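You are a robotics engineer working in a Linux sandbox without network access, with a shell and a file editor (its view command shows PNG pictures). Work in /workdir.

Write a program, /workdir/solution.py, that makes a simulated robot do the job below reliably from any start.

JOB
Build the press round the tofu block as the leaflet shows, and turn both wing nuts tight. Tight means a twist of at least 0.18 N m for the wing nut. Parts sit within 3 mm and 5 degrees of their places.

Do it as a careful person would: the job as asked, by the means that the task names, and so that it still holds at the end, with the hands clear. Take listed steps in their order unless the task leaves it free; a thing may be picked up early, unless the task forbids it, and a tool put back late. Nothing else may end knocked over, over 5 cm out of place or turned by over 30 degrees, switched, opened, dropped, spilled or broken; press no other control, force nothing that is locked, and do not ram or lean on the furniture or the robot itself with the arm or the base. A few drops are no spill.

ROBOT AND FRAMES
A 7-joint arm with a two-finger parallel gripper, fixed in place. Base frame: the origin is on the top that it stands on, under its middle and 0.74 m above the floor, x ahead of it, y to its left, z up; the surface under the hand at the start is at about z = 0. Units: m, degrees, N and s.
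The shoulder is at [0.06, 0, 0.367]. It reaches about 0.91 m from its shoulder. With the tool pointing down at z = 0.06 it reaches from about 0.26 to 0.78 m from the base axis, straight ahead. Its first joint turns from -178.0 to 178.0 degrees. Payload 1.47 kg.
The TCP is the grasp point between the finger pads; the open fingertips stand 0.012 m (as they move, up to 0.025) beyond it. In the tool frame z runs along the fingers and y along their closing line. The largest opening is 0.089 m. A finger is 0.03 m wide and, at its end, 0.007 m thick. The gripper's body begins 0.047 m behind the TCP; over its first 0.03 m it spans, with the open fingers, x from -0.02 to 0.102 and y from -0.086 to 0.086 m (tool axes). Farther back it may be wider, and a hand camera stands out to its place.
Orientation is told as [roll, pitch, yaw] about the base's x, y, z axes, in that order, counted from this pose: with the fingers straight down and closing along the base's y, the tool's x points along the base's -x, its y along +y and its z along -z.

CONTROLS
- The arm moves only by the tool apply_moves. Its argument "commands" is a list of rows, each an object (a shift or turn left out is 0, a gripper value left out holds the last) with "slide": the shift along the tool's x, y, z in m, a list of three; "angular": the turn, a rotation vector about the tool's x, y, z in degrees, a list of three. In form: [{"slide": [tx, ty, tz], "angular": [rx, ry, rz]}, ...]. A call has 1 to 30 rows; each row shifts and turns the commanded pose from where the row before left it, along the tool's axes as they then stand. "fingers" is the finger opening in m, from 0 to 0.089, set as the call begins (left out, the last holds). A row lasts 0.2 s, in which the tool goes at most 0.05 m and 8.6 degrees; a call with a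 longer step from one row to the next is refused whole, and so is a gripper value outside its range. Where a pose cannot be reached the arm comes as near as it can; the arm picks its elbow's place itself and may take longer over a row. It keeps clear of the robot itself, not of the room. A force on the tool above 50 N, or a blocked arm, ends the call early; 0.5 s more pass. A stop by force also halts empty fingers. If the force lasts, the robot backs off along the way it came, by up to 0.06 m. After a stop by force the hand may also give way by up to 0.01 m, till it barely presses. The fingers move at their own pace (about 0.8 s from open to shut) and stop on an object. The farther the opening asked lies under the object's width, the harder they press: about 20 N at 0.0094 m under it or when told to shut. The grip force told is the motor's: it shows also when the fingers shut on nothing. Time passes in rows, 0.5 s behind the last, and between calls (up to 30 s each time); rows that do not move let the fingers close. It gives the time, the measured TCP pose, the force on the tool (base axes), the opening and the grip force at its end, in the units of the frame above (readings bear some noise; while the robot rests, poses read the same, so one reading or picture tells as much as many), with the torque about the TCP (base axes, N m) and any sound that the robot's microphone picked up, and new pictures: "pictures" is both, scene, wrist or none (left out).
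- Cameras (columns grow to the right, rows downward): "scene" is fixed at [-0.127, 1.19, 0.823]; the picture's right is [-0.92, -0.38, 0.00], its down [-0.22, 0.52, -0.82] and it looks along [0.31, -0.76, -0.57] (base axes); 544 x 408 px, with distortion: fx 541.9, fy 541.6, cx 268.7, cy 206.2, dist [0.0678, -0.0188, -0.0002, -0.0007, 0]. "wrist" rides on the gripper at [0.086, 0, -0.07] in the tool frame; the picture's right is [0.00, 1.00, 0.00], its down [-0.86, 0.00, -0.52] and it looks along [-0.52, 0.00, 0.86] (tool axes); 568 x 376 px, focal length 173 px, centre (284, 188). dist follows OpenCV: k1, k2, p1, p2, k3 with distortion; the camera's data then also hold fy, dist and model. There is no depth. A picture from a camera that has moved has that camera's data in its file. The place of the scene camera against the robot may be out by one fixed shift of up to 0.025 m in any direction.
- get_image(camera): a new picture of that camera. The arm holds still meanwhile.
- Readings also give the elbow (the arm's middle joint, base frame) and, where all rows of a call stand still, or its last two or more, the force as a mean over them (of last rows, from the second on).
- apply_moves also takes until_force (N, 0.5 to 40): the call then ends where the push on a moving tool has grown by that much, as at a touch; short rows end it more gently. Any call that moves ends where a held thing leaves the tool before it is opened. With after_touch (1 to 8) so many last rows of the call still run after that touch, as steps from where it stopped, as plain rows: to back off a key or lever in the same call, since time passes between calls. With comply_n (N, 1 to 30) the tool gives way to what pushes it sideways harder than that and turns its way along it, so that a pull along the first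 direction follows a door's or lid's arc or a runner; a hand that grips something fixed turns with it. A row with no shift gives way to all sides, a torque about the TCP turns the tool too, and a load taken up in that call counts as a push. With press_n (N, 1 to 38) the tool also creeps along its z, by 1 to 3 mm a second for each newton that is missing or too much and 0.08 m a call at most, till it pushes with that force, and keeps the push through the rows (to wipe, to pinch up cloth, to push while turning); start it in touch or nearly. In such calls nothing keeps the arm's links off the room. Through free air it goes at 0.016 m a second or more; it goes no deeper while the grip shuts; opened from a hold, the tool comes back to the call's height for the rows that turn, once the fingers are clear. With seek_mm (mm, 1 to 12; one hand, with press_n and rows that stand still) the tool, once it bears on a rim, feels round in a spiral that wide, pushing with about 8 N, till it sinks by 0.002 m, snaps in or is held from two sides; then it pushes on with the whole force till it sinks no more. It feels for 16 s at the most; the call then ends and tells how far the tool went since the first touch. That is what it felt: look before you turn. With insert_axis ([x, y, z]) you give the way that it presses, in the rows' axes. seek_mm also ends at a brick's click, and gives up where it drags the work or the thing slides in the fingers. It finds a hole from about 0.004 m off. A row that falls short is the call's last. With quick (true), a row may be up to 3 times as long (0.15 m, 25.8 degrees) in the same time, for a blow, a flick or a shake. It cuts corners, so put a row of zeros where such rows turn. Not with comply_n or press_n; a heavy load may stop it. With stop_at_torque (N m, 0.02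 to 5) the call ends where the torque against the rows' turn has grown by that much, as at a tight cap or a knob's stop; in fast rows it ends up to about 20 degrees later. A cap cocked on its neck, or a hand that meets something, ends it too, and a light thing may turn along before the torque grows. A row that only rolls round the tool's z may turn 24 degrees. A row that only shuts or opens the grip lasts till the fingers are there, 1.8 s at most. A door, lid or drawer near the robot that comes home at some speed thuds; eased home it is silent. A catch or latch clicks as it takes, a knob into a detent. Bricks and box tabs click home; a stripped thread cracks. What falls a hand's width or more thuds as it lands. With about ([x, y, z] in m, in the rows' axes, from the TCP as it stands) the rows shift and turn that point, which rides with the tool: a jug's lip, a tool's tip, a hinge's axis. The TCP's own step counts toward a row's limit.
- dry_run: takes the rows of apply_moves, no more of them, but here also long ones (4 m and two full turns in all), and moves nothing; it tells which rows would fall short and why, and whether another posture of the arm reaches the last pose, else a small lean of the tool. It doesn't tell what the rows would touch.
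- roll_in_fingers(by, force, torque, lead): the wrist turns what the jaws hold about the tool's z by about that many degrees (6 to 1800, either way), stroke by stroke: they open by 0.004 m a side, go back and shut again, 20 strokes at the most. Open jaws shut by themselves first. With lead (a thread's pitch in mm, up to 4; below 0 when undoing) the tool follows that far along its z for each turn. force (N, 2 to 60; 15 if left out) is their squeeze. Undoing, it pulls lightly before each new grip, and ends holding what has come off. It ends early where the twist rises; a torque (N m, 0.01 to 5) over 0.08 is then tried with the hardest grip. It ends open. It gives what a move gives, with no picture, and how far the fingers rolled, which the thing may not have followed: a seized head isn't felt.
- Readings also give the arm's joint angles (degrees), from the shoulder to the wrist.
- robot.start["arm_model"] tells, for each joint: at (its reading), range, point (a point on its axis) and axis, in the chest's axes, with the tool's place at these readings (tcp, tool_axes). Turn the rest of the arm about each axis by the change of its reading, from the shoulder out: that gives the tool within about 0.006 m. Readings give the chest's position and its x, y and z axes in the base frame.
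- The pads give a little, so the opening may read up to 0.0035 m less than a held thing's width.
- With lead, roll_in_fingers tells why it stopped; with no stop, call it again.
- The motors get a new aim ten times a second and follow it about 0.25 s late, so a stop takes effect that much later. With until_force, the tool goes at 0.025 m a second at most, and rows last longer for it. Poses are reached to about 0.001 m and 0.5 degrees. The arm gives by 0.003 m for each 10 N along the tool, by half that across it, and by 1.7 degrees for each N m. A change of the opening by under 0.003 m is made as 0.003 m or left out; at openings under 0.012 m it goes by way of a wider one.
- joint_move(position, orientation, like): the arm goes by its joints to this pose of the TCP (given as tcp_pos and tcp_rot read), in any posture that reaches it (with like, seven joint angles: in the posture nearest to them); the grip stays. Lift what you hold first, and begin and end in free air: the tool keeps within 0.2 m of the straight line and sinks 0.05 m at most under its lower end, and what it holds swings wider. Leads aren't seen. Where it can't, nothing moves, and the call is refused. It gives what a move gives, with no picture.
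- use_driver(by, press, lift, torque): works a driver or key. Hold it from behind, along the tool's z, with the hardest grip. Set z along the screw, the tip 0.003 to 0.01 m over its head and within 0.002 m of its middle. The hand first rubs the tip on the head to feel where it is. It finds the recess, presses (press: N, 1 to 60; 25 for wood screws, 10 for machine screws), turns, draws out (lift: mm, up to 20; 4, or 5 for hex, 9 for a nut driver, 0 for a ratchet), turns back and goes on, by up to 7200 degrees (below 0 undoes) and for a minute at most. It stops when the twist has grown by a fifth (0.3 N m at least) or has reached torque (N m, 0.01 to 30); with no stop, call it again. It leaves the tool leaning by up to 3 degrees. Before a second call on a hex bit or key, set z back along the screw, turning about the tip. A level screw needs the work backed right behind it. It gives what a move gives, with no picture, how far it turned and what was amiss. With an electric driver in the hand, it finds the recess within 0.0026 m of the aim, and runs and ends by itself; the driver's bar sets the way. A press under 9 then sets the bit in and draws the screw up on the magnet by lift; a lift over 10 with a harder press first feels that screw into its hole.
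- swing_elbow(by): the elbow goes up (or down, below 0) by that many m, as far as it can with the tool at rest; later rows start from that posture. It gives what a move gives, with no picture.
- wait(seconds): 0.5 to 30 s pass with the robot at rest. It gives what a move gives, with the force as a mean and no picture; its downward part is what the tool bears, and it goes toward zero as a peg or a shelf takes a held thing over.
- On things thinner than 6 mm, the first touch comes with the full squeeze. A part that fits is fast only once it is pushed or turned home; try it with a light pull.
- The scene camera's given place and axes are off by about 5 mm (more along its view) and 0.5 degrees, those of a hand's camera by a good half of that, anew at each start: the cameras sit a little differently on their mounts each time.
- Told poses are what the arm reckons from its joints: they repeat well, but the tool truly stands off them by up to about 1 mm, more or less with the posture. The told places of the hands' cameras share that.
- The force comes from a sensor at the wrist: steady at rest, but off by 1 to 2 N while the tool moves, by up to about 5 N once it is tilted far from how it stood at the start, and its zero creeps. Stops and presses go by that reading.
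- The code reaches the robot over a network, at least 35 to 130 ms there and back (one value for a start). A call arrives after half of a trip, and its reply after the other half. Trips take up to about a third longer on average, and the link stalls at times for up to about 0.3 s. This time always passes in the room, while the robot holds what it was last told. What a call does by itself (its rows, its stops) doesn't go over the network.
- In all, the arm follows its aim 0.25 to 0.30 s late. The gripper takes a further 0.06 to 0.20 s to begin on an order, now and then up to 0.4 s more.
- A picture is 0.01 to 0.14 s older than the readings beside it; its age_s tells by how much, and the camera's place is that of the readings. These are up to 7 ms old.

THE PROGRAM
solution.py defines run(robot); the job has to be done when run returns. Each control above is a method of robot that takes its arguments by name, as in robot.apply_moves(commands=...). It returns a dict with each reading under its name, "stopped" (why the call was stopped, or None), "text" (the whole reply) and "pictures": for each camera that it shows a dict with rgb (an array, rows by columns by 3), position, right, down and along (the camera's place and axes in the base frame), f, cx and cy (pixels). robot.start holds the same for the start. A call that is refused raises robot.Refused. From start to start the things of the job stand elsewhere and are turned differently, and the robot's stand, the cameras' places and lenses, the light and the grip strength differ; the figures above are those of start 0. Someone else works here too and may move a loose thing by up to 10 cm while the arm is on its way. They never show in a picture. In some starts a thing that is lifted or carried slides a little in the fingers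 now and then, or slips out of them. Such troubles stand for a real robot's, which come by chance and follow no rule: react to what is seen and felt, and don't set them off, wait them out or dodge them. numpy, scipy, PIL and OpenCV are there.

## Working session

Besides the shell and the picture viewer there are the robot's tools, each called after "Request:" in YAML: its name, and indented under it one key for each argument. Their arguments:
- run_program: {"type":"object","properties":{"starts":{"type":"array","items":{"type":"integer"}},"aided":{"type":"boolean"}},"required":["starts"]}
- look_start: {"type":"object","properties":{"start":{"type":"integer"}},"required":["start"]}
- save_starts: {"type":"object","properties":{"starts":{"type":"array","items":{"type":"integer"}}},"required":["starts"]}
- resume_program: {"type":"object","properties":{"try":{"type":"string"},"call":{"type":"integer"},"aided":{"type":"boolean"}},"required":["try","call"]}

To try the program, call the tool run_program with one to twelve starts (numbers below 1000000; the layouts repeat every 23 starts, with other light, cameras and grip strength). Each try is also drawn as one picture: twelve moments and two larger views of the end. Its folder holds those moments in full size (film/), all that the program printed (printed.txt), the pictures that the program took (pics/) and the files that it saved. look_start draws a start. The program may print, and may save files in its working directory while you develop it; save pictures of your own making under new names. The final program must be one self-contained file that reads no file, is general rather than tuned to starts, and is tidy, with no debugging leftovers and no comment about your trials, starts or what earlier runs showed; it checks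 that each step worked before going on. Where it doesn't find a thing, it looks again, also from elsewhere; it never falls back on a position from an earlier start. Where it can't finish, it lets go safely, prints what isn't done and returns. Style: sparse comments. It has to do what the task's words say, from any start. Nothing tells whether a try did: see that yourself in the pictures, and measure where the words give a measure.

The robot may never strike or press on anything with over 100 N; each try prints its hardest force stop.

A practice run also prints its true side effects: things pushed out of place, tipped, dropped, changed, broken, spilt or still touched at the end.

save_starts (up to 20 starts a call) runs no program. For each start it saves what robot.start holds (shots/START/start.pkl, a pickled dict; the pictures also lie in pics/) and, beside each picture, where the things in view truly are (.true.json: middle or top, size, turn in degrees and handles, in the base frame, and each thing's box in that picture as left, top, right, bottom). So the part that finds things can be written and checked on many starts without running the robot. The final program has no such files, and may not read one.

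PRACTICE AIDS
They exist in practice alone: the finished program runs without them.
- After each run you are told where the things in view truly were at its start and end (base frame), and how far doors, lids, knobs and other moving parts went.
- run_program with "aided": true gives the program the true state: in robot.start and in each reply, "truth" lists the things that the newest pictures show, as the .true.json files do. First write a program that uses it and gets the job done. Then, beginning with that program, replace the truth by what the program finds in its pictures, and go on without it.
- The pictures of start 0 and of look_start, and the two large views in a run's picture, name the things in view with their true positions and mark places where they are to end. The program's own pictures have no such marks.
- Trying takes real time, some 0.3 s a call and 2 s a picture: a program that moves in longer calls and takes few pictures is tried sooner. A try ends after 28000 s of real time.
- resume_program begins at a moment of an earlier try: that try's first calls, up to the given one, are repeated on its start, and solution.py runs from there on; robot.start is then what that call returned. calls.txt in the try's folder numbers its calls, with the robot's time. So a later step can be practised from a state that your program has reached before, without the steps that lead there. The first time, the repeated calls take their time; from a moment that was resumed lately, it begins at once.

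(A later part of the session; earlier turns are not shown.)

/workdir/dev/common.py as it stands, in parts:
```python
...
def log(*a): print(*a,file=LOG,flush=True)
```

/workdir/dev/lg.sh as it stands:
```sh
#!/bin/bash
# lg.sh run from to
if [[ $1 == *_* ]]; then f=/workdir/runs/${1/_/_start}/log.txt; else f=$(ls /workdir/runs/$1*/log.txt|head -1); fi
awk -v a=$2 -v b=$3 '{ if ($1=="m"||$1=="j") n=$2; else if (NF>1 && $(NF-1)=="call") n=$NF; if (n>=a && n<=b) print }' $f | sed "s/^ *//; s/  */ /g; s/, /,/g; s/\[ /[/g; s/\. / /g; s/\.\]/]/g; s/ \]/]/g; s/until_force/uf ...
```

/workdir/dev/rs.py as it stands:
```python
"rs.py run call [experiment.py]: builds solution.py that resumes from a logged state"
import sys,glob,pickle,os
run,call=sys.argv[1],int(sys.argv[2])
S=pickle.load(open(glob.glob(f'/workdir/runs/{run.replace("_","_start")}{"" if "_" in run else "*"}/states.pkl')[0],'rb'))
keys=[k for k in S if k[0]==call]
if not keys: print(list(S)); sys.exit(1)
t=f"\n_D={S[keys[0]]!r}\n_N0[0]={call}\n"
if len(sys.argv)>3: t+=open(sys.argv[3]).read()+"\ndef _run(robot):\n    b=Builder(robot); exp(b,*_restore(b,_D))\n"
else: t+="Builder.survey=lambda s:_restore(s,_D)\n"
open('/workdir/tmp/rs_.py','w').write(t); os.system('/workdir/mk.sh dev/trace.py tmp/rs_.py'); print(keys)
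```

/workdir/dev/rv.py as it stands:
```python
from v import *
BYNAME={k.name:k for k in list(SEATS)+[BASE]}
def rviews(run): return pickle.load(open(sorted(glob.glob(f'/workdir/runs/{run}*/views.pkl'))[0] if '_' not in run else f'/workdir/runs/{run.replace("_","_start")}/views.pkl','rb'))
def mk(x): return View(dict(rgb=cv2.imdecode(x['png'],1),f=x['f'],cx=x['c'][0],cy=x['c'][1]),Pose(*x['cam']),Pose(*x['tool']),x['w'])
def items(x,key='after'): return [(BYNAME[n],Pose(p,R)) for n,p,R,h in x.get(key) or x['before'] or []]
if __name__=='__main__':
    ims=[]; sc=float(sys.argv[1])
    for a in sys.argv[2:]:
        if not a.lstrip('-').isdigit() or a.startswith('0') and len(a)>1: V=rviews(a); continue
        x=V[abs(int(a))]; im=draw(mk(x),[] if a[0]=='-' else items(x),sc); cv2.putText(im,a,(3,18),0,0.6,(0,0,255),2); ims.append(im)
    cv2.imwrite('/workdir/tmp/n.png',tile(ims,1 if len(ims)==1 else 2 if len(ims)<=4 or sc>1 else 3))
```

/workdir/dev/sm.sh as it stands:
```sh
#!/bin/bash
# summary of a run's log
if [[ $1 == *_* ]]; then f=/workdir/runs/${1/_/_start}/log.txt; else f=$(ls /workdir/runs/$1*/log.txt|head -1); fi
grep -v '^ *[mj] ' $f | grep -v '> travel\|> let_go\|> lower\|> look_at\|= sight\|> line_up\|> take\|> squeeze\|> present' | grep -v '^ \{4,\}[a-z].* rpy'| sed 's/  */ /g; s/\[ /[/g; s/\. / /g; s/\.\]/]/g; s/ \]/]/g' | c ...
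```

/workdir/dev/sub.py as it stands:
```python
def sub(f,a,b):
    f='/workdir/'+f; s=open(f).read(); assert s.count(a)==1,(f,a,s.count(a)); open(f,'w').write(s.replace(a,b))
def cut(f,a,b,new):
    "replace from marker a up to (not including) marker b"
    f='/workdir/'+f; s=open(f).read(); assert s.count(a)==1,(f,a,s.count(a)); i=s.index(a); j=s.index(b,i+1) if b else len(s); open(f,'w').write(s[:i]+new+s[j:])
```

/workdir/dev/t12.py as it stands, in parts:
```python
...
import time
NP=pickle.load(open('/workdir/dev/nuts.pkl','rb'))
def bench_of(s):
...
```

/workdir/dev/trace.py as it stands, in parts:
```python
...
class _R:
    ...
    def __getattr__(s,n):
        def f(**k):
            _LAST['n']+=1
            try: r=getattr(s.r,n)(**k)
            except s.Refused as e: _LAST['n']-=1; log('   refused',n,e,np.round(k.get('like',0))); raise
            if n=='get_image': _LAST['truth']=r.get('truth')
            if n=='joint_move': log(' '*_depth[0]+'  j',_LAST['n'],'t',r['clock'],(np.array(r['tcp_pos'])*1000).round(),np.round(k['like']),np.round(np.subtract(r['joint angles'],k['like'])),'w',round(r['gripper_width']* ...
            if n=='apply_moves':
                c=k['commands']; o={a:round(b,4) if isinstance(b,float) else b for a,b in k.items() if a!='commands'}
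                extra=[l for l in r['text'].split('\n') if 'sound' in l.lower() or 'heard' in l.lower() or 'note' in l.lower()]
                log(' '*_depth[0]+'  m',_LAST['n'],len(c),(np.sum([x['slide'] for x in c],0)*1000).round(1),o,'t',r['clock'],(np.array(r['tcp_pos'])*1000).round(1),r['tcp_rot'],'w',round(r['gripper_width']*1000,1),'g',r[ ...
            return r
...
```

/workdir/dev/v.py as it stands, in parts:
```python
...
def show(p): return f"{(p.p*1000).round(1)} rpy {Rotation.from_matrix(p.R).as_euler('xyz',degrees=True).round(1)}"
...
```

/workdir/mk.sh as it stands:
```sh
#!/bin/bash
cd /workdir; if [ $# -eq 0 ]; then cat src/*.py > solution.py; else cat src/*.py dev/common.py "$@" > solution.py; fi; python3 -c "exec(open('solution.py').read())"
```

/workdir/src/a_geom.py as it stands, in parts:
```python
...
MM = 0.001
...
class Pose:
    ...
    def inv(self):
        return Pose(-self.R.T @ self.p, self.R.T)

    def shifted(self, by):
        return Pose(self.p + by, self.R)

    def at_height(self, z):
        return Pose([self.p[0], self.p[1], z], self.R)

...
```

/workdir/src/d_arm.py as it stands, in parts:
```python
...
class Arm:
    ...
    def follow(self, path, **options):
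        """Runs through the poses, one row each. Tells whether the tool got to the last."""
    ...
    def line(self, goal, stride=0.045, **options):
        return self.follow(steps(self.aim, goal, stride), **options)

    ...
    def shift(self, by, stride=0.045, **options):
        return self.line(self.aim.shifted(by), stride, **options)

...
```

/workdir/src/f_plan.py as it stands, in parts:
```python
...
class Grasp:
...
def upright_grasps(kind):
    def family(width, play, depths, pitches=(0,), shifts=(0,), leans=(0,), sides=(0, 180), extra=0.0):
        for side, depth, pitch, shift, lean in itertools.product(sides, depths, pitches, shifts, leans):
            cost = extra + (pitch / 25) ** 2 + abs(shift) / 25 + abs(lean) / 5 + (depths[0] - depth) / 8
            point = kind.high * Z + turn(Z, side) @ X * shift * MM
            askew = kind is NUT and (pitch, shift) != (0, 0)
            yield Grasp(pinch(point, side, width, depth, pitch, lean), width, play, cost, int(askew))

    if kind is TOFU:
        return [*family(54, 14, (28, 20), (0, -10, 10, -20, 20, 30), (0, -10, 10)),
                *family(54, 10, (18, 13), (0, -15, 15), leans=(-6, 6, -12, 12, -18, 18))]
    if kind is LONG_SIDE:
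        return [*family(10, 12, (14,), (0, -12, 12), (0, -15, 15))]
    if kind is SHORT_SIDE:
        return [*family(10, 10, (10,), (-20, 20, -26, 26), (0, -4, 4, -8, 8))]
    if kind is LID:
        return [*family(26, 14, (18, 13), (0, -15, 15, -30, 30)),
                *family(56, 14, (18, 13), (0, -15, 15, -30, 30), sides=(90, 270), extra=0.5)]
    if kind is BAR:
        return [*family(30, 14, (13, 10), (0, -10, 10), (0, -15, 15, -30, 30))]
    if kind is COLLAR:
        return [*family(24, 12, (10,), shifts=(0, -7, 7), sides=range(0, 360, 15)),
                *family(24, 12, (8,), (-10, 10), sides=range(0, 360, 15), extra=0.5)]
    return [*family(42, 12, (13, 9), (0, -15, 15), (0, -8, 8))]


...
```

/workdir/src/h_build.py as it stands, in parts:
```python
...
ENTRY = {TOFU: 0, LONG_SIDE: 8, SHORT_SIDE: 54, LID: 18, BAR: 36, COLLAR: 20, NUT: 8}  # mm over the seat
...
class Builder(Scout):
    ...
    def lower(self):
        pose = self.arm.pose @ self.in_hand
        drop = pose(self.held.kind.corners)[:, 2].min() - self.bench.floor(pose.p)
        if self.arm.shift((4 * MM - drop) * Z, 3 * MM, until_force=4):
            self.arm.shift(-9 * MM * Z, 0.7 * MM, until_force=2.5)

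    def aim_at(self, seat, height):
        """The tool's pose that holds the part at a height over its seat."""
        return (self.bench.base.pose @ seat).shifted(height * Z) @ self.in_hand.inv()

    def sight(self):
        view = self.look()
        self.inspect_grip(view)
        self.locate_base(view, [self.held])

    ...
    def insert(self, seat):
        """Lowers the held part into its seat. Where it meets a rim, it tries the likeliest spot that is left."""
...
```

```bash
cd /workdir; dev/sm.sh 016_9 | tail -42 | cut -c1-135
```

```text
 > recover tofu [225.9 89 27.8] rpy [0 -0 -5.3]   [0.2261 0.0901 0.0278] call 54
 > find_again tofu [225.6 88.8 42.8] rpy [-0 0.1 -5.4]  call 56
 > approach tofu [225.8 89.7 27.7] rpy [0 0 -5.3]  call 62
 = recognise 0.8748 tofu [225.7 89.2 27.7] rpy [0 0 -5.3] TRUE d [-1.3 0.2 -0.3] yaw 175.0 tilt 0 v20
 = recognise 0.8843 tofu [225.8 89.2 27.8] rpy [0 -0 -5.4] TRUE d [-1.2 0.2 -0.2] yaw 175.0 tilt 0 v21
 = inspect_grip 0.5457 vs grasp [-0 1.7 -2.6] rpy [-1.5 -0.6 0.2] TRUE d [-0.3 1.4 -2.1] yaw 175.0 tilt 0 v22
 = inspect_grip 0.5544 vs grasp [0.4 1.1 -4.9] rpy [-1.3 -0.6 0.4] TRUE d [1.2 -0.7 -5.2] yaw 74.0 tilt 2 v23
 = locate_base 0.7417 [281.9 301.1 0] rpy [-0 0 73.5] TRUE d [-1.1 0.1 -70] yaw -106.0 tilt 0
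 = inspect_grip 0.6504 vs grasp [-0.5 0.6 -5] rpy [-1.4 1.3 0.6] TRUE d [0.3 -0.2 -5.2] yaw 73.0 tilt 2 v24
 = locate_base 0.6801 [282.1 301.3 -0] rpy [-0 0 73.8] TRUE d [-0.9 0.3 -70] yaw -106.0 tilt 0
 > insert [0 0 46] rpy [0 0 180] call 82
 = confirm 0.8549 [0.5 1.6 46] rpy [-0.1 -0 179.6] TRUE d [-0.3 1.2 0] yaw 74.0 tilt 0 v25
> mount_part long side call 94
 > approach long side [273.2 601.8 41] rpy [-0 -0 -90.1]  call 94
 = recognise 0.8616 long side [272.8 602 41] rpy [0 -0 -90.1] TRUE d [-1.2 1 -0] yaw -90.0 tilt 0 v26
 = recognise 0.8336 long side [272.8 602.2 41] rpy [0 -0 -90] TRUE d [-1.2 1.2 -0] yaw -90.0 tilt 0 v27
 = inspect_grip 0.7856 vs grasp [-0.9 -0.2 -0.1] rpy [0 0.3 -0.2] TRUE d [-1.2 2 0.2] yaw -90.0 tilt 0 v28
 = inspect_grip 0.7385 vs grasp [-0.2 -0.5 -1.3] rpy [0.1 0 -0] TRUE d [-0.1 1.3 -0.3] yaw -106.0 tilt 0 v29
 = locate_base 0.633 [282.2 301.5 -0] rpy [-0 0 73.8] TRUE d [-0.8 0.5 -70] yaw -106.0 tilt 0
 = inspect_grip 0.8185 vs grasp [0.1 -0.3 -1.3] rpy [0 0.1 -0.2] TRUE d [-0.5 0.9 -0.8] yaw -106.0 tilt 0 v30
 = locate_base 0.6267 [282.7 301.2 -0.1] rpy [-0 0 74.1] TRUE d [-0.3 0.2 -70.1] yaw -106.0 tilt 0
 > insert [0 -36 51] rpy [0 0 180] call 111
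 = confirm 0.8235 [0.2 -35.8 51] rpy [-0.3 0.2 179.9] TRUE d [-0.8 1.5 -0.1] yaw -106.0 tilt 0 v31
> mount_part long side call 124
 > approach long side [197.9 601.6 41] rpy [-0 -0 -90.1]  call 124
 = recognise 0.8649 long side [198.1 601.8 41] rpy [-0 -0 -90] TRUE d [-0.9 0.8 -0] yaw -90.0 tilt 0 v32
 = recognise 0.8443 long side [198 601.9 41] rpy [-0 -0 -90] TRUE d [-1 0.9 -0] yaw -90.0 tilt 0 v33
 = inspect_grip 0.791 vs grasp [-0 -0.4 -0.9] rpy [-0 -0.2 -0] TRUE d [-0.6 0.9 0.1] yaw -90.0 tilt 0 v34
 refused joint_move it found no way there; nothing moved [93 -22 -41 150 -167 -52 152]
 refused joint_move it found no way there; nothing moved [93 -22 -41 150 -167 -52 152]
 refused joint_move it found no way there; nothing moved [87 -22 -28 150 -125 -27 110]
 = inspect_grip 0.79 vs grasp [0 -0.4 -1.2] rpy [0.1 -0.2 -0.1] TRUE d [-0.1 1.3 -0.8] yaw -106.0 tilt 0 v35
 = locate_base 0.5532 [282.6 301.6 -0] rpy [-0 0 73.9] TRUE d [-0.4 0.6 -70] yaw -106.0 tilt 0
 = inspect_grip 0.6376 vs grasp [0.2 -0.8 -2.2] rpy [0.1 -0.2 -0.3] TRUE d [-0.3 1 5.6] yaw -106.0 tilt 0 v36
 = locate_base 0.5657 [282.7 301.2 -0.1] rpy [-0 0 74] TRUE d [-0.3 0.2 -70.1] yaw -106.0 tilt 0
 > insert [0 36 51] rpy [0 0 180] call 146
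 ! insert Failed("the long side didn't go in")
 > recover long side [247.7 312 64.6] rpy [0 -0.1 -106.2]   [0.1979 0.6016 0.041] call 347
 > put_down  call 347
 ! put_down Failed('there is no place to put the long side down')
 ! recover Failed('there is no place to put the long side down')
! mount_part Failed('there is no place to put the long side down')
```

```bash
cd /workdir; dev/lg.sh 016_5 326 333 200;  dev/lg.sh 016_5 345 378 200 | grep -v "^j\|refused\|travel"; dev/lg.sh 016_9 45 56 200; cd dev; python3 rv.py 1.5 016_5 70 75 76 77
```

```text
m 326 10 [1.4 -0.1 48] {uf: 6} [-88.4 -488.5 56.2] [0.2,0.1,0.4] w 53.6 g 0.1 F [0.0,0.0,-0.2] T [0.01,0.0,0.01] 
= recognise 0.7509 wing nut [-88.6 -488.7 11] rpy [0 0 0.1] TRUE d [-0.6 0.3 0] yaw 179.0 tilt 0 v70
> take wing nut [-88.6 -488.7 11] rpy [0 0 0.1]  call 327
m 328 2 [-0.1 0.1 6] {fingers: 0.054} [-88.5 -488.5 49.7] [0.2,0.1,0.4] w 53.6 g 0.0 F [0.2,0.1,0.0] T [0.0,0.03,0.01] 
m 329 7 [-0 0 13.3] {uf: 4} [-88.3 -488.9 36.1] [0.2,0.1,0.4] w 53.6 g 0.1 F [-0.3,0.2,-0.1] T [-0.01,-0.04,0.01] 
m 330 1 [0 0 0] {fingers: 0.028} [-88.3 -489 36.1] [0.2,0.1,0.4] w 27.6 g 0.1 F [-0.1,0.1,0.1] T [-0.01,-0.01,0.01] 
m 331 5 [0 0 -16] {} [-88.1 -488.4 53.5] [0.2,0.1,0.4] w 27.6 g 0.1 F [-0.2,-0.1,-0.2] T [0.02,-0.02,0.0] 
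! inspect_grip Lost("the wing nut isnt in the fingers")
! take Lost("the wing nut isnt in the fingers")
> recover wing nut [-88.6 -488.7 11] rpy [0 0 0.1]   [-0.0873 -0.4886 0.011] call 332
> let_go call 332
m 333 1 [0 0 0] {fingers: 0.054} [-88 -488.3 53.2] [0.2,0.1,0.4] w 53.6 g 0.0 F [-0.1,0.2,0.0] T [-0.03,-0.01,0.0] 
> take wing nut [-199 -349.9 8.8] rpy [90.5 -18.5 4.1]  call 345
m 346 2 [-0.5 -0.4 6] {fingers: np.float64(0.0391)} [-198 -358.3 48.4] [-0.1,0.0,94.2] w 38.4 g 0.0 F [-0.2,0.0,0.1] T [0.0,-0.03,0.01] 
m 347 7 [0 0 13.3] {uf: 4} [-198.1 -358.2 35.5] [-0.1,0.1,94.1] w 38.4 g 0.0 F [0.0,0.1,-0.2] T [-0.01,0.0,0.01] 
m 348 10 [0 0 7] {uf: 3} [-198.3 -358.4 34.3] [-0.1,0.0,94.1] w 38.4 g 0.1 F [0.0,0.0,0.1] T [0.01,-0.01,0.01] stopped in row 5 F
m 349 1 [0 0 -0.2] {} [-198.3 -358.4 34.3] [-0.1,0.0,94.1] w 38.4 g 0.1 F [-0.1,-0.1,0.1] T [0.01,-0.02,0.02] 
m 350 1 [0 0 0] {fingers: 0.0151} [-198.5 -359 35.3] [0.0,0.1,94.2] w 26.0 g 25.8 F [0.4,-0.3,2.6] T [0.01,0.03,0.02] 
m 351 5 [0 0 -16] {} [-198 -357.8 50.4] [-0.1,0.0,94.1] w 26.0 g 25.6 F [0.0,0.0,-0.3] T [0.0,0.01,0.01] 
= inspect_grip 0.2728 vs grasp [-0.9 -1.2 -0.7] rpy [5.8 3.6 -2.3] TRUE d [4 0.9 -0.9] yaw -10.0 tilt 91 v76
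> put_down  call 352
m 353 9 [-0 0 -170.5] {} [-197.8 -357.5 220.9] [-0.1,0.0,94.1] w 26.0 g 25.2 F [-0.1,0.0,-0.4] T [0.01,-0.02,0.01] 
m 360 5 [-114.6 10.2 48.7] {} [-18.2 -308.6 92.4] [-11.8,66.8,11.5] w 26.0 g 25.9 F [-0.2,0.2,-0.4] T [-0.01,0.0,0.06] 
= inspect_grip 0.333 vs grasp [-1.6 -1.1 -0.8] rpy [9.7 3.7 -3.6] TRUE d [0.7 -3.3 -1.4] yaw -53.0 tilt 30 v77
> lower call 361
m 362 16 [-41.8 3.7 17.8] {uf: 4} [-18 -309.5 47.8] [-11.8,66.8,11.4] w 26.0 g 25.5 F [-0.4,0.0,-0.3] T [0.01,-0.02,0.03] 
m 363 13 [-8.3 0.7 3.5] {uf: 2.5} [-18.1 -309.1 41.8] [-11.8,66.8,11.5] w 26.0 g 25.8 F [-0.3,-0.3,0.4] T [0.0,0.03,0.0] stopped in row 11 F
> let_go call 363
m 364 1 [0 0 0] {fingers: 0.0391} [-18.1 -309.1 41.7] [-11.8,66.8,11.5] w 39.5 g 0.1 F [-0.3,-0.1,0.1] T [0.02,-0.02,0.0] 
m 365 4 [32.2 0 -13.7] {} [-18.7 -306.6 77.4] [-11.8,66.8,11.5] w 39.5 g 0.1 F [-0.5,0.3,-0.2] T [-0.02,0.0,0.06] 
> approach wing nut [-37.8 -318 21] rpy [0 0 -49.5]  call 365
m 366 8 [122.5 -10.9 -52.1] {} [-19.4 -306.4 210.3] [-11.6,66.6,11.7] w 39.5 g 0.0 F [-0.4,-0.3,-0.3] T [0.01,0.01,-0.01] 
m 370 5 [0 0 94.9] {fingers: 0.054} [-38 -317.9 113.8] [0.0,0.1,-49.6] w 53.6 g 0.0 F [0.1,0.0,-0.1] T [0.01,0.02,0.01] 
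= recognise 0.737 wing nut [-31.7 -314.9 21] rpy [-0 0 -44.4] TRUE d [0.3 1.1 -0] yaw -43.0 tilt 0 v78
m 372 10 [-1.8 6.6 48] {uf: 6} [-31.6 -314.5 65.3] [0.2,0.2,-44.6] w 53.6 g 0.0 F [-0.1,0.3,-0.4] T [-0.01,-0.01,0.01] 
= recognise 0.7745 wing nut [-32.1 -315.1 21] rpy [0 -0 -41.4] TRUE d [-0.1 0.9 -0] yaw -43.0 tilt 0 v79
> take wing nut [-32.1 -315.1 21] rpy [0 -0 -41.4]  call 373
m 374 2 [0.1 -0.4 6] {fingers: 0.054} [-31.6 -314.8 60.3] [0.1,0.2,-41.6] w 53.6 g 0.0 F [-0.1,-0.2,0.1] T [0.04,-0.01,0.0] 
m 375 9 [0 0 17.3] {uf: 4} [-31.9 -315.5 43.3] [0.1,0.2,-41.6] w 53.6 g 0.0 F [-0.1,-0.1,0.1] T [0.03,0.0,0.01] 
m 376 1 [0 0 0] {fingers: 0.028} [-31.9 -315.5 43.3] [0.1,0.2,-41.6] w 27.6 g 0.1 F [0.0,-0.2,-0.1] T [0.04,0.01,0.01] 
m 377 5 [-0 0 -16] {} [-31.7 -314.9 59] [0.1,0.2,-41.6] w 27.6 g 0.0 F [-0.1,-0.1,-0.2] T [0.03,0.0,0.01] 
! inspect_grip Lost("the wing nut isnt in the fingers")
! take Lost("the wing nut isnt in the fingers")
> recover wing nut [-32.1 -315.1 21] rpy [0 -0 -41.4]   [-0.0378 -0.318 0.021] call 378
> let_go call 378
m 45 1 [0 0 0] {fingers: 0.0568} [225.5 89.2 47.4] [-0.1,9.9,-5.1] w 56.9 g 0.1 F [0.6,-0.2,0.5] T [0.01,0.07,-0.01] 
m 46 1 [0 0 0] {fingers: 0.0537} [225.8 88.9 48.7] [-0.1,9.9,-5.1] w 47.2 g 7.9 F [-0.1,-0.9,4.6] T [0.03,0.0,0.02] 
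m 47 2 [0 0 0] {} [225.8 89 47.5] [-0.1,9.9,-5.1] w 53.8 g 0.5 F [0.3,-0.2,0.1] T [0.02,0.05,-0.01] stopped in row 2: the held thing left the tool; the commande
m 48 2 [0 0 0] {} [225.8 89 47.5] [-0.1,9.9,-5.1] w 53.8 g 0.7 F [-0.2,0.1,-0.7] T [0.01,0.02,-0.01] 
m 49 2 [0 0 0] {} [225.8 89 47.5] [-0.1,9.9,-5.1] w 53.8 g 0.4 F [-0.3,0.1,-0.2] T [0.0,0.06,-0.01] 
m 50 2 [0 0 0] {} [225.8 89 47.6] [-0.1,9.9,-5.1] w 53.8 g 1.0 F [-0.3,-0.3,0.2] T [0.05,0.06,-0.02] 
m 51 2 [0 0 0] {} [225.8 89 47.6] [-0.1,9.9,-5.1] w 53.8 g 0.6 F [-0.4,-0.2,0.7] T [0.03,0.04,-0.02] 
m 52 2 [0 0 0] {} [225.8 89 47.6] [-0.1,9.9,-5.1] w 53.8 g 1.1 F [0.0,-0.4,0.2] T [0.04,0.02,0.01] 
m 53 4 [2.8 0 -15.8] {} [225.6 88.8 62.6] [-0.1,10.0,-5.2] w 53.8 g 1.0 F [0.5,-0.4,-3.3] T [0.04,0.05,-0.01] 
! inspect_grip Lost("the tofu isnt in the fingers")
! take Lost("the tofu isnt in the fingers")
> recover tofu [225.9 89 27.8] rpy [0 -0 -5.3]   [0.2261 0.0901 0.0278] call 54
> let_go call 54
m 55 1 [0 0 0] {fingers: 0.068} [225.4 88.9 63.7] [-0.1,9.9,-5.1] w 67.9 g 0.1 F [0.3,-0.3,0.4] T [0.04,0.02,-0.01] 
m 56 4 [6.1 0 -34.5] {} [225.5 88.7 98] [-0.1,9.9,-5.2] w 67.9 g 0.1 F [0.4,-0.3,0.2] T [0.04,0.04,-0.01] 
> find_again tofu [225.6 88.8 42.8] rpy [-0 0.1 -5.4]  call 56
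```

View /workdir/tmp/n.png

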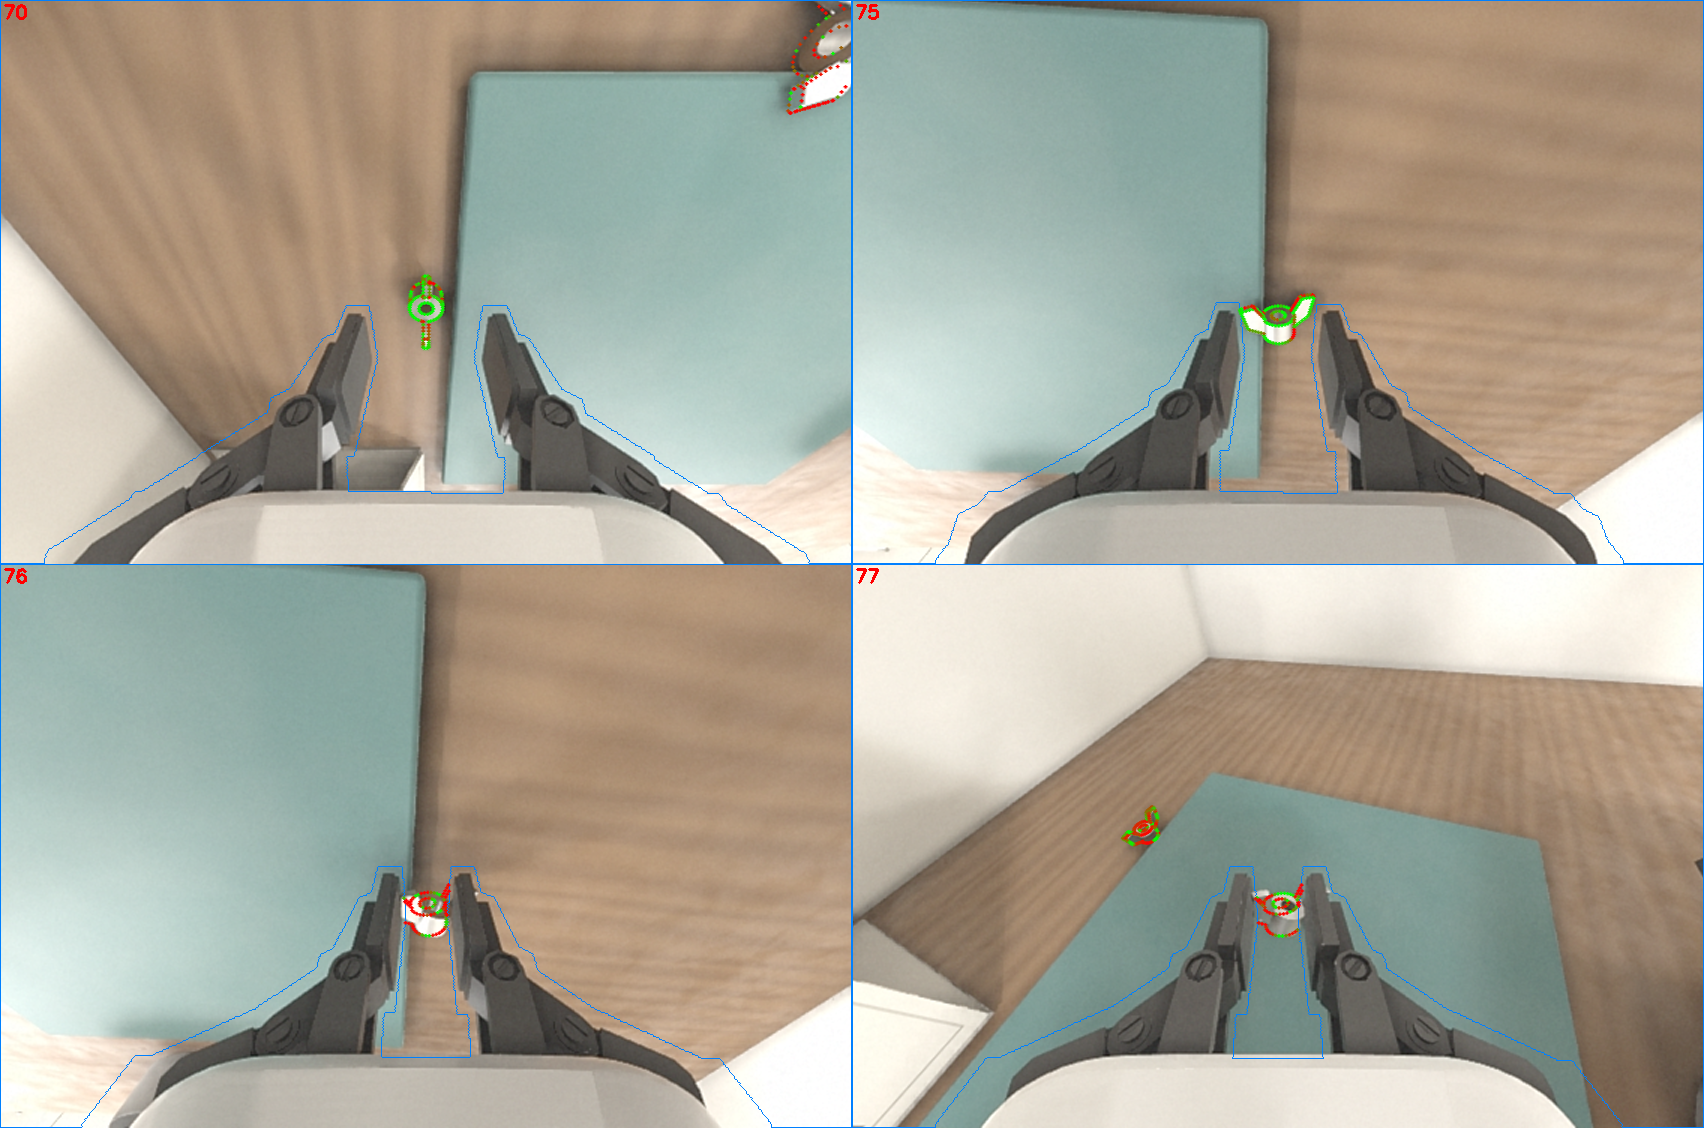

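```bash
cd /workdir; cat dev/e6.py | cut -c1-240 | tail -32; cut -c1-170 runs/011_start9/printed.txt | tail -42
```

```text
def run(robot):
    s=Rig(robot); a=s.a; s.calib()
    t=[t for t in TRUTH['wing nut'] if t['tilt']<5][0]; c=np.array(t['centre']); P=Pose(c,turn(Z,t['yaw'])); N=SOLIDS['nut']
    y=nearest_yaw(c,t['yaw']+90)
    s.go(pointing_down(c+0.06*Z,y)); a.grip(0.054)
    P,sc=fit(N,P,[s.look()],slack=FLAT); log(show(P),sc)
    G=pointing_down(P.p+0.021*Z,nearest_yaw(c,heading(P.y)))
    a.line(G,until_force=5); s.st('down'); a.grip(0); a.rest(); s.st('grip')
    a.line(G.shifted(0.05*Z)); H,sc=fit(N,a.pose@G.inv()@P,[s.look()]); H=a.pose.inv()@H; log('in hand',show(H),sc)
    S=s.B([0.098,0,0.14]); az=heading(S-SHOULDER)
    T=pointing_down(S,az+90); T=T.shifted(S-(T@H)([0,0,-0.011]))
    s.go(T.shifted(0.006*Z)); a.rest(); v=s.look(); s.st('above')
    H2,sc=fit(N,a.pose@H,[v]); B2,sb=fit(SOLIDS['base'],s.B,[v],[(N,H2)],FLAT,(2,2,2)); log(show(B2.inv()@H2),sc,sb,show(s.B.inv()@B2))
    a.line(T.shifted(-0.005*Z),0.001,until_force=3); s.st('touch'); log(a.reply['text']); s.look(); log(TRUTH['wing nut'])
    for k in range(6):
        for j in range(3):
            a.follow(steps(a.aim,a.aim@Pose(R=turn(Z,60)),twist=16),press_n=4); s.st(f'turn {k}'); a.aim=Pose(a.aim.p*[1,1,0]+Z*(a.pose.p[2]-0.0003*a.force[2]),a.aim.R)
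            if k==0 and j==0: log(a.reply['text'])
        s.look(); log(TRUTH['wing nut'][0])
        a.grip(0.052); s.st('open'); s.look(); log(TRUTH['wing nut'][0])
        a.follow([a.aim@Pose(R=turn(Z,-20*i)) for i in range(1,10)]); a.grip(0); s.st('regrip')
    a.grip(0.06)
    a.line(a.aim.at_height(0.24))
```

```bash
cd /workdir; python3 - <<'E'
import sys; sys.path.insert(0,'/workdir/dev')
from sub import *
sub('src/f_plan.py',"family(42, 12, (13, 9), (0, -15, 15), (0, -8, 8))","family(42, 12, (13, 9), (0, -15, 15), (0, -8, 8), sides=(90, 270))")
E
for r in 013_9 015_9 016_9 016_5; do dev/lg.sh $r 40 80 150 | grep -A6 "fingers: 0.05[06]8\|fingers: 0.049" | grep "^m" | awk '{printf "%s %s %s | ", $7=="{fingers:"?$8:"-", $(NF>30?0:0)~/x/?"":"", ""; for(i=1;i<=NF;i++) if($i=="w") printf "w %s g %s; ", $(i+1), $(i+3)}'; echo; done
cat > dev/k1.py <<'E'
def exp(b,seat):
    a=b.arm; kind=b.held.kind; h=ENTRY[kind]*MM
    for off in [(1.5,0),(0,1.5),(-2,-1),(1,-2.5)]:
        o=b.bench.base.pose.R@np.array([*off,0])*MM
        a.line(b.aim_at(seat,h+4*MM).shifted(o),2*MM); a.shift(-8*MM*Z,0.7*MM,until_force=2); p0=a.pose
        a.follow([a.aim]*2,press_n=6,seek_mm=4,insert_axis=(-a.aim.R[2]).tolist())
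        log('OFF',off,'moved',show(b.bench.base.pose.inv()@a.pose@b.in_hand),a.reply['text'][:500]); a.aim=a.pose
        a.line(a.aim.at_height(b.aim_at(seat,h+6*MM).p[2]),2*MM); b.sight()
E
python3 dev/rs.py 016_5 87 dev/k1.py
```

```text
0.0495}   | w 50.3 g 3.7; -   | w 50.3 g 4.4; -   | w 49.9 g 3.0; -   | w 49.9 g 3.0; 
0.0568}   | w 56.9 g 0.1; 0.0537}   | w 53.0 g 1.5; 0.0506}   | w 51.1 g 3.2; 0.0475}   | w 49.5 g 5.0; -   | w 49.5 g 4.4; -   | w 49.1 g 4.3; 
0.0568}   | w 56.9 g 0.1; 0.0537}   | w 47.2 g 7.9; -   | w 53.8 g 0.5; -   | w 53.8 g 0.7; -   | w 53.8 g 0.4; -   | w 53.8 g 1.0; -   | w 53.8 g 0.6; 0.0568}   | w 57.3 g 0.3; 0.0537}   | w 53.0 g 1.0; 0.0506}   | w 51.1 g 3.0; 0.0475}   | w 49.1 g 4.1; -   | w 49.1 g 4.5; -   | w 49.1 g 4.3; 
0.0568}   | w 56.8 g 0.1; 0.0537}   | w 53.6 g 0.2; 0.0506}   | w 51.7 g 2.0; 0.0475}   | w 49.2 g 4.2; -   | w 49.2 g 4.7; -   | w 49.2 g 3.3; 
[(87, 'insert')]
```

Request:
resume_program:
  try: "016_start5"
  call: 87
  aided: true

```text
start 5: the program ran to its end; ended at 208 s after 20 calls; force stops 0; side effects: tp long1 is still touched; picture: runs/017_start5/film.png
truly, at the start (base frame, m): tofu press base middle [0.286, -0.319, 0.07], turned 178.0 degrees; tofu block middle [-0.014, -0.252, 0.028], turned -8.0 degrees; long mould side middle [0.57, -0.198, 0.041], turned -180.0 degrees; short mould side middle [0.57, -0.348, 0.037], turned -180.0 degrees; black collar middle [0.066, -0.277, 0.016], turned -152.0 degrees; long mould side middle [0.57, -0.273, 0.041], turned -180.0 degrees; short mould side middle [0.57, -0.423, 0.037], turned -180.0 degrees; black collar middle [-0.156, -0.313, 0.016], turned -9.0 degrees; press lid middle [-0.18, -0.239, 0.03], turned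 26.0 degrees; press bar middle [0.019, -0.391, 0.018], turned 166.0 degrees; wing nut middle [-0.088, -0.489, 0.011], turned 179.0 degrees; wing nut middle [-0.199, -0.351, 0.009], turned 3.0 degrees; tofu press leaflet middle [0.288, -0.586, 0.133], turned -180.0 degrees; green board middle [0.59, -0.313, 0.011], turned -180.0 degrees
truly, at the end (base frame, m): tofu press base middle [0.285, -0.32, 0.07], turned 177.0 degrees; tofu block middle [0.287, -0.318, 0.046], turned 177.0 degrees; long mould side middle [0.57, -0.198, 0.041], turned -180.0 degrees; short mould side middle [0.57, -0.348, 0.037], turned -180.0 degrees; black collar middle [0.066, -0.277, 0.016], turned -152.0 degrees; long mould side middle [0.284, -0.356, 0.066], turned 177.0 degrees; short mould side middle [0.57, -0.423, 0.037], turned -180.0 degrees; black collar middle [-0.156, -0.313, 0.016], turned -9.0 degrees; press lid middle [-0.18, -0.239, 0.03], turned 26.0 degrees; press bar middle [0.019, -0.391, 0.018], turned 166.0 degrees; wing nut middle [-0.088, -0.489, 0.011], turned 179.0 degrees; wing nut middle [-0.199, -0.351, 0.009], turned 3.0 degrees; tofu press leaflet middle [0.288, -0.586, 0.133], turned -180.0 degrees; green board middle [0.59, -0.313, 0.011], turned -180.0 degrees; teal board middle [-0.03, -0.313, 0.005], turned -180.0 degrees
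cpu 0 pics 4 clock 208.2
```

```bash
cd /workdir; dev/lg.sh 017 0 999 330 | grep -v "= sight" | head -40; grep -A14 "OFF" runs/017*/log.txt | grep -iv "^ *[m=]" | head -16 | cut -c1-400
```

```text
m 88 2 [-1.1 -0.2 3.6] {} [285.7 -355.1 104.2] [-0.2,0.0,178.1] w 10.1 g 26.1 F [0.0,0.0,-0.6] T [0.01,0.0,0.01] 
m 89 12 [-0 -0 8] {uf: 2} [285.6 -355.7 96.8] [-0.2,0.0,178.1] w 10.1 g 26.3 F [-0.1,0.2,-0.7] T [0.0,-0.01,0.0] 
m 90 2 [0 0 0] {press_n: 6,seek_mm: 4,insert_axis: [-0.00011892621775255509,-0.0017448076280375375,0.9999984707502787]} [284.8 -355.2 91.5] [0.4,0.2,176.7] w 10.1 g 26.2 F [-3.7,-1.4,6.3] T [-0.11,-0.11,0.4] 
OFF (1.5,0) moved [1.5 36.2 49.4] rpy [0.3 0.2 -1.3] clock: 171.9
tcp_pos: [0.2848,-0.3552,0.0915]
tcp_rot: [0.4,0.2,176.7]
ft_force: [-3.7,-1.4,6.3]
mean force: [0.34,0.57,5.19]
ft_torque: [-0.11,-0.11,0.4]
gripper_width: 0.0101
gripper_force: 26.2
joint angles: [-40.6,19.6,-15.3,139.3,13.6,21.8,-64.3]
elbow: [0.1619,-0.1061,0.6261]
joints allow a turn about the tools z of: [270.0,-170.0]
the tool went since the first touch: [-0.0007,0.0006,-0.0016]
chest position: [0.0,-0.0,0.367]
chest axes: [[1.0,0.0,0.0001],[0.0,1.
m 91 8 [0.1 0.1 -15.6] {} [286.7 -352.9 103.7] [0.2,0.1,176.3] w 10.1 g 26.1 F [0.0,0.0,-0.9] T [0.0,0.01,0.01] 
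= inspect_grip 0.7236 vs grasp [1.3 0 0.4] rpy [0.2 -0.1 0.3] TRUE d [0.4 0 -0.8] yaw 176.0 tilt 1 v0
= locate_base 0.5774 [284.9 -319.7 -0.1] rpy [0 -0 177.6] TRUE d [-0.1 0.3 -70.1] yaw 177.0 tilt 0
m 93 2 [-0.1 2.2 2.7] {} [285.8 -355.5 101.6] [-0.5,0.1,176.8] w 10.1 g 25.8 F [0.0,0.2,-0.6] T [-0.02,0.0,0.01] 
m 94 12 [-0 0 8] {uf: 2} [285.5 -355.4 98.7] [-0.5,0.2,176.8] w 10.1 g 26.4 F [-0.4,0.3,0.2] T [-0.04,-0.04,0.01] stopped in row 6 F
m 95 2 [0 0 0] {press_n: 6,seek_mm: 4,insert_axis: [-0.0016178610822825442,0.004087759909091666,0.9999903363255285]} [284.9 -355.4 91.3] [0.0,-0.7,177.1] w 10.1 g 26.3 F [-0.1,0.0,0.0] T [0.03,0.05,0.0] stopped in row 2: it sank and bears again,or is held from t
OFF (0,1.5) moved [0.3 35.7 49.9] rpy [0.2 -0.8 -0.2] clock: 179.9
tcp_pos: [0.2849,-0.3554,0.0913]
tcp_rot: [0.0,-0.7,177.1]
ft_force: [-0.1,0.0,0.0]
mean force: [-1.49,0.24,3.39]
ft_torque: [0.03,0.05,0.0]
gripper_width: 0.0101
gripper_force: 26.3
joint angles: [-39.9,20.0,-15.9,138.6,12.5,23.1,-63.6]
elbow: [0.164,-0.106,0.625]
joints allow a turn about the tools z of: [270.0,-170.0]
the tool went since the first touch: [-0.0001,0.0008,-0.0069]
chest position: [0.0,-0.0,0.367]
chest axes: [[1.0,0.0,0.0],[0.0,1.0,0.0]
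m 96 8 [-0.2 0 -15.1] {} [285.1 -355.1 106.5] [0.0,-0.6,177.0] w 10.1 g 25.5 F [-0.1,0.2,-0.5] T [-0.02,-0.02,0.0] 
= inspect_grip 0.7791 vs grasp [1.2 -0.2 1] rpy [0.1 0 0.4] TRUE d [-0.5 0.2 -0.3] yaw 177.0 tilt 0 v1
= locate_base 0.658 [285.1 -319.4 -0.1] rpy [0 -0 177.6] TRUE d [0.1 0.6 -70.1] yaw 177.0 tilt 0
OFF (1.5, 0) moved [ 1.5 36.2 49.4] rpy [ 0.3  0.2 -1.3] clock: 171.9
tcp_pos: [0.2848, -0.3552, 0.0915]
tcp_rot: [0.4, 0.2, 176.7]
ft_force: [-3.7, -1.4, 6.3]
ft_torque: [-0.11, -0.11, 0.4]
gripper_width: 0.0101
gripper_force: 26.2
joint angles: [-40.6, 19.6, -15.3, 139.3, 13.6, 21.8, -64.3]
elbow: [0.1619, -0.1061, 0.6261]
joints allow a turn about the tool's z of: [270.0, -170.0]
the tool went since the first touch: [-0.0007, 0.0006, -0.0016]
chest position: [0.0, -0.0, 0.367]
chest axes: [[1.0, 0.0, 0.0001], [0.0, 1.
--
OFF (0, 1.5) moved [ 0.3 35.7 49.9] rpy [ 0.2 -0.8 -0.2] clock: 179.9
tcp_pos: [0.2849, -0.3554, 0.0913]
```

```bash
cd /workdir; cat >> dev/trace.py <<'E'
E
python3 - <<'E'
import sys; sys.path.insert(0,'/workdir/dev')
from sub import *
sub('dev/trace.py',"if a!='commands'}","if a not in('commands','insert_axis')}")
sub('dev/trace.py',"{a:round(b,4) if","{a:round(float(b),4) if")
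sub('dev/trace.py',"or 'note' in l.lower()]","or 'note' in l.lower() or 'first touch' in l]")
sub('dev/k1.py',",a.reply['text'][:500])",",a.stopped)")
E
grep "^ *m \|OFF\|locate\|stopped in" runs/017*/log.txt | sed -n '14,40p' | sed 's/insert_axis[^}]*//' | cut -c1-260; python3 dev/rs.py 016_5 152 dev/k1.py
```

```text
  m 99 12 [0. 0. 8.] {'until_force': 2} t 185.7 [ 286.7 -355.1   98.3] [0.1, 0.1, 177.0] w 10.1 g 25.5 F [0.0, 0.0, 0.0] T [0.0, -0.03, 0.01] stopped in row 10: the force on the tool changed by as much 
  m 100 2 [0. 0. 0.] {'press_n': 6, 'seek_mm': 4, '} t 194.1 [ 284.3 -357.7   90.3] [-1.6, -1.4, 176.9] w 10.1 g 26.0 F [0.8, 0.0, 0.2] T [0.03, 0.02, 0.0] stopped in row 2: it sank and bears again, or is held from t
OFF (-2, -1) moved [ 1.3 36.9 49.7] rpy [-1.6 -1.4 -0.3] clock: 194.1
  m 101 8 [ -0.4  -0.4 -15.4] {} t 196.3 [ 284.8 -357.7  105.2] [-1.6, -1.3, 176.9] w 10.1 g 25.6 F [-0.1, 0.0, -0.6] T [0.01, -0.03, 0.01] 
 = locate_base 0.6701 [ 284.8 -319.5   -0.1] rpy [  0.   -0.  177.6]  TRUE d [ -0.2   0.5 -70.1] yaw 177.0 tilt 0
  m 103 3 [-0.2 -4.3  2.6] {} t 197.5 [ 283.9 -352.9  102.8] [0.1, 0.1, 177.2] w 10.1 g 25.8 F [-0.2, 0.1, -0.4] T [0.0, -0.03, 0.01] 
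  m 104 12 [ 0. -0.  8.] {'until_force': 2} t 199.2 [ 284.3 -353.   100. ] [0.1, 0.0, 177.2] w 10.1 g 25.9 F [0.0, 0.0, -0.8] T [0.01, -0.01, 0.0] stopped in row 5: the force on the tool changed by as much a
  m 105 2 [0. 0. 0.] {'press_n': 6, 'seek_mm': 4, '} t 206.1 [ 285.  -355.8   89.7] [-0.4, -0.7, 176.9] w 10.1 g 26.1 F [0.0, 0.1, 0.4] T [-0.01, -0.06, 0.01] stopped in row 2: it sank and bears again, or is held from t
OFF (1, -2.5) moved [ 0.5 35.6 49.5] rpy [-0.4 -0.5 -0.3] clock: 206.1
  m 106 8 [ -0.2  -0.1 -15.5] {} t 208.2 [ 285.3 -356.   104.7] [-0.3, -0.7, 177.0] w 10.1 g 25.7 F [-0.1, -0.2, -0.8] T [0.04, -0.01, 0.0] 
 = locate_base 0.649 [ 284.9 -319.5   -0.1] rpy [  0.   -0.  177.6]  TRUE d [ -0.1   0.5 -70.1] yaw 177.0 tilt 0
[(152, 'insert')]
```

Request:
resume_program:
  try: "016_start5"
  call: 152
  aided: true

```text
start 5: the program ran to its end; ended at 350 s after 23 calls; force stops 0; side effects: tp short0 is still touched; picture: runs/018_start5/film.png
truly, at the start (base frame, m): tofu press base middle [0.286, -0.319, 0.07], turned 178.0 degrees; tofu block middle [-0.014, -0.252, 0.028], turned -8.0 degrees; long mould side middle [0.57, -0.198, 0.041], turned -180.0 degrees; short mould side middle [0.57, -0.348, 0.037], turned -180.0 degrees; black collar middle [0.066, -0.277, 0.016], turned -152.0 degrees; long mould side middle [0.57, -0.273, 0.041], turned -180.0 degrees; short mould side middle [0.57, -0.423, 0.037], turned -180.0 degrees; black collar middle [-0.156, -0.313, 0.016], turned -9.0 degrees; press lid middle [-0.18, -0.239, 0.03], turned 26.0 degrees; press bar middle [0.019, -0.391, 0.018], turned 166.0 degrees; wing nut middle [-0.088, -0.489, 0.011], turned 179.0 degrees; wing nut middle [-0.199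, -0.351, 0.009], turned 3.0 degrees; tofu press leaflet middle [0.288, -0.586, 0.133], turned -180.0 degrees; green board middle [0.59, -0.313, 0.011], turned -180.0 degrees
truly, at the end (base frame, m): tofu press base middle [0.286, -0.319, 0.07], turned 178.0 degrees; tofu block middle [0.287, -0.321, 0.046], turned 178.0 degrees; long mould side middle [0.287, -0.283, 0.051], turned 177.0 degrees; short mould side middle [0.234, -0.316, 0.117], turned 87.0 degrees; black collar middle [0.066, -0.277, 0.016], turned -152.0 degrees; long mould side middle [0.284, -0.355, 0.051], turned 177.0 degrees; short mould side middle [0.57, -0.423, 0.037], turned -180.0 degrees; black collar middle [-0.156, -0.313, 0.016], turned -9.0 degrees; press lid middle [-0.18, -0.239, 0.03], turned 26.0 degrees; press bar middle [0.019, -0.391, 0.018], turned 166.0 degrees; wing nut middle [-0.088, -0.489, 0.011], turned 179.0 degrees; wing nut middle [-0.199, -0.351, 0.009], turned 3.0 degrees; tofu press leaflet middle [0.288, -0.586, 0.133], turned -180.0 degrees; teal board middle [-0.03, -0.313, 0.005], turned -180.0 degrees; green board middle [0.59, -0.313, 0.011], turned -180.0 degrees
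cpu 0 pics 4 clock 350.2
```

```bash
cd /workdir; dev/lg.sh 018 0 999 230 | grep "seek\|OFF\|locate\|uf"
```

```text
m 154 12 [-2.7 0 7.5] {uf: 2} [232.5 -309.7 147.6] [0.0,19.5,87.6] w 10.1 g 26.3 F [0.2,-0.1,-0.3] T [0.03,0.02,0.0] 
m 155 2 [0 0 0] {press_n: 6,seek_mm: 4} [233.5 -312.2 117.7] [-0.2,18.1,87.7] w 10.1 g 26.2 F [2.1,0.3,5.9] T [0.16,-0.08,-0.01] the tool went since the first touch: [0.0008,-0.0021,-0.0045]
OFF (1.5,0) moved [52.3 1.2 75.6] rpy [-0.2 -1.6 -89.7] None
= locate_base 0.7473 [285.8 -318.8 -0.1] rpy [0 -0 178.1] TRUE d [-0.2 0.2 -70.1] yaw 178.0 tilt 0
m 159 12 [-2.7 0 7.5] {uf: 2} [232.1 -311.4 146.3] [0.2,19.8,87.3] w 10.1 g 26.4 F [-0.1,0.0,-0.4] T [0.01,-0.01,0.01] 
m 160 2 [0 0 0] {press_n: 6,seek_mm: 4} [233.5 -307.9 93.4] [-0.5,21.8,87.5] w 10.1 g 26.3 F [0.2,-1.2,0.0] T [-0.1,0.02,0.03] stopped in row 2: it sank and bears again,or is held from t the tool went since the first touch: [0.0,0
OFF (0,1.5) moved [52.8 -0.6 51.6] rpy [-0.3 2.1 -89.5] stopped in row 2: it sank and bears again,or is held from two sides; the commanded pose is now the measured one
= locate_base 0.7596 [285.7 -318 -0] rpy [0 -0 178] TRUE d [-0.3 1 -70] yaw 178.0 tilt 0
m 165 12 [-2.7 -0 7.5] {uf: 2} [235.4 -307.6 147.5] [-0.3,19.7,87.6] w 10.1 g 25.9 F [-0.2,0.1,0.0] T [-0.02,0.03,-0.01] stopped in row 12 F
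m 166 2 [0 0 0] {press_n: 6,seek_mm: 4} [233.9 -310 93.2] [-1.4,20.4,87.4] w 10.1 g 26.4 F [-0.7,0.5,0.1] T [-0.02,-0.03,0.01] stopped in row 2: it sank and bears again,or is held from t the tool went since the first touch: [-0.00
OFF (-2,-1) moved [51.5 1 51.3] rpy [-1.3 0.7 -89.8] stopped in row 2: it sank and bears again,or is held from two sides; the commanded pose is now the measured one
= locate_base 0.7368 [285.8 -317.9 -0] rpy [0 -0 178] TRUE d [-0.2 1.1 -70] yaw 178.0 tilt 0
m 171 12 [-2.7 0 7.5] {uf: 2} [232.6 -307.6 146.9] [-0.3,19.8,87.5] w 10.1 g 26.1 F [0.5,0.1,0.8] T [-0.09,-0.04,0.04] 
m 172 2 [0 0 0] {press_n: 6,seek_mm: 4} [234.1 -309.6 92.7] [0.4,17.5,87.3] w 10.1 g 26.0 F [-0.2,0.2,0.1] T [-0.03,-0.05,0.02] stopped in row 2: it sank and bears again,or is held from t the tool went since the first touch: [0.00
OFF (1,-2.5) moved [52.6 -1.9 52.9] rpy [0.4 -2.3 -90.5] stopped in row 2: it sank and bears again,or is held from two sides; the commanded pose is now the measured one
= locate_base 0.7539 [285.6 -318.2 -0] rpy [0 -0 178] TRUE d [-0.4 0.8 -70] yaw 178.0 tilt 0
```

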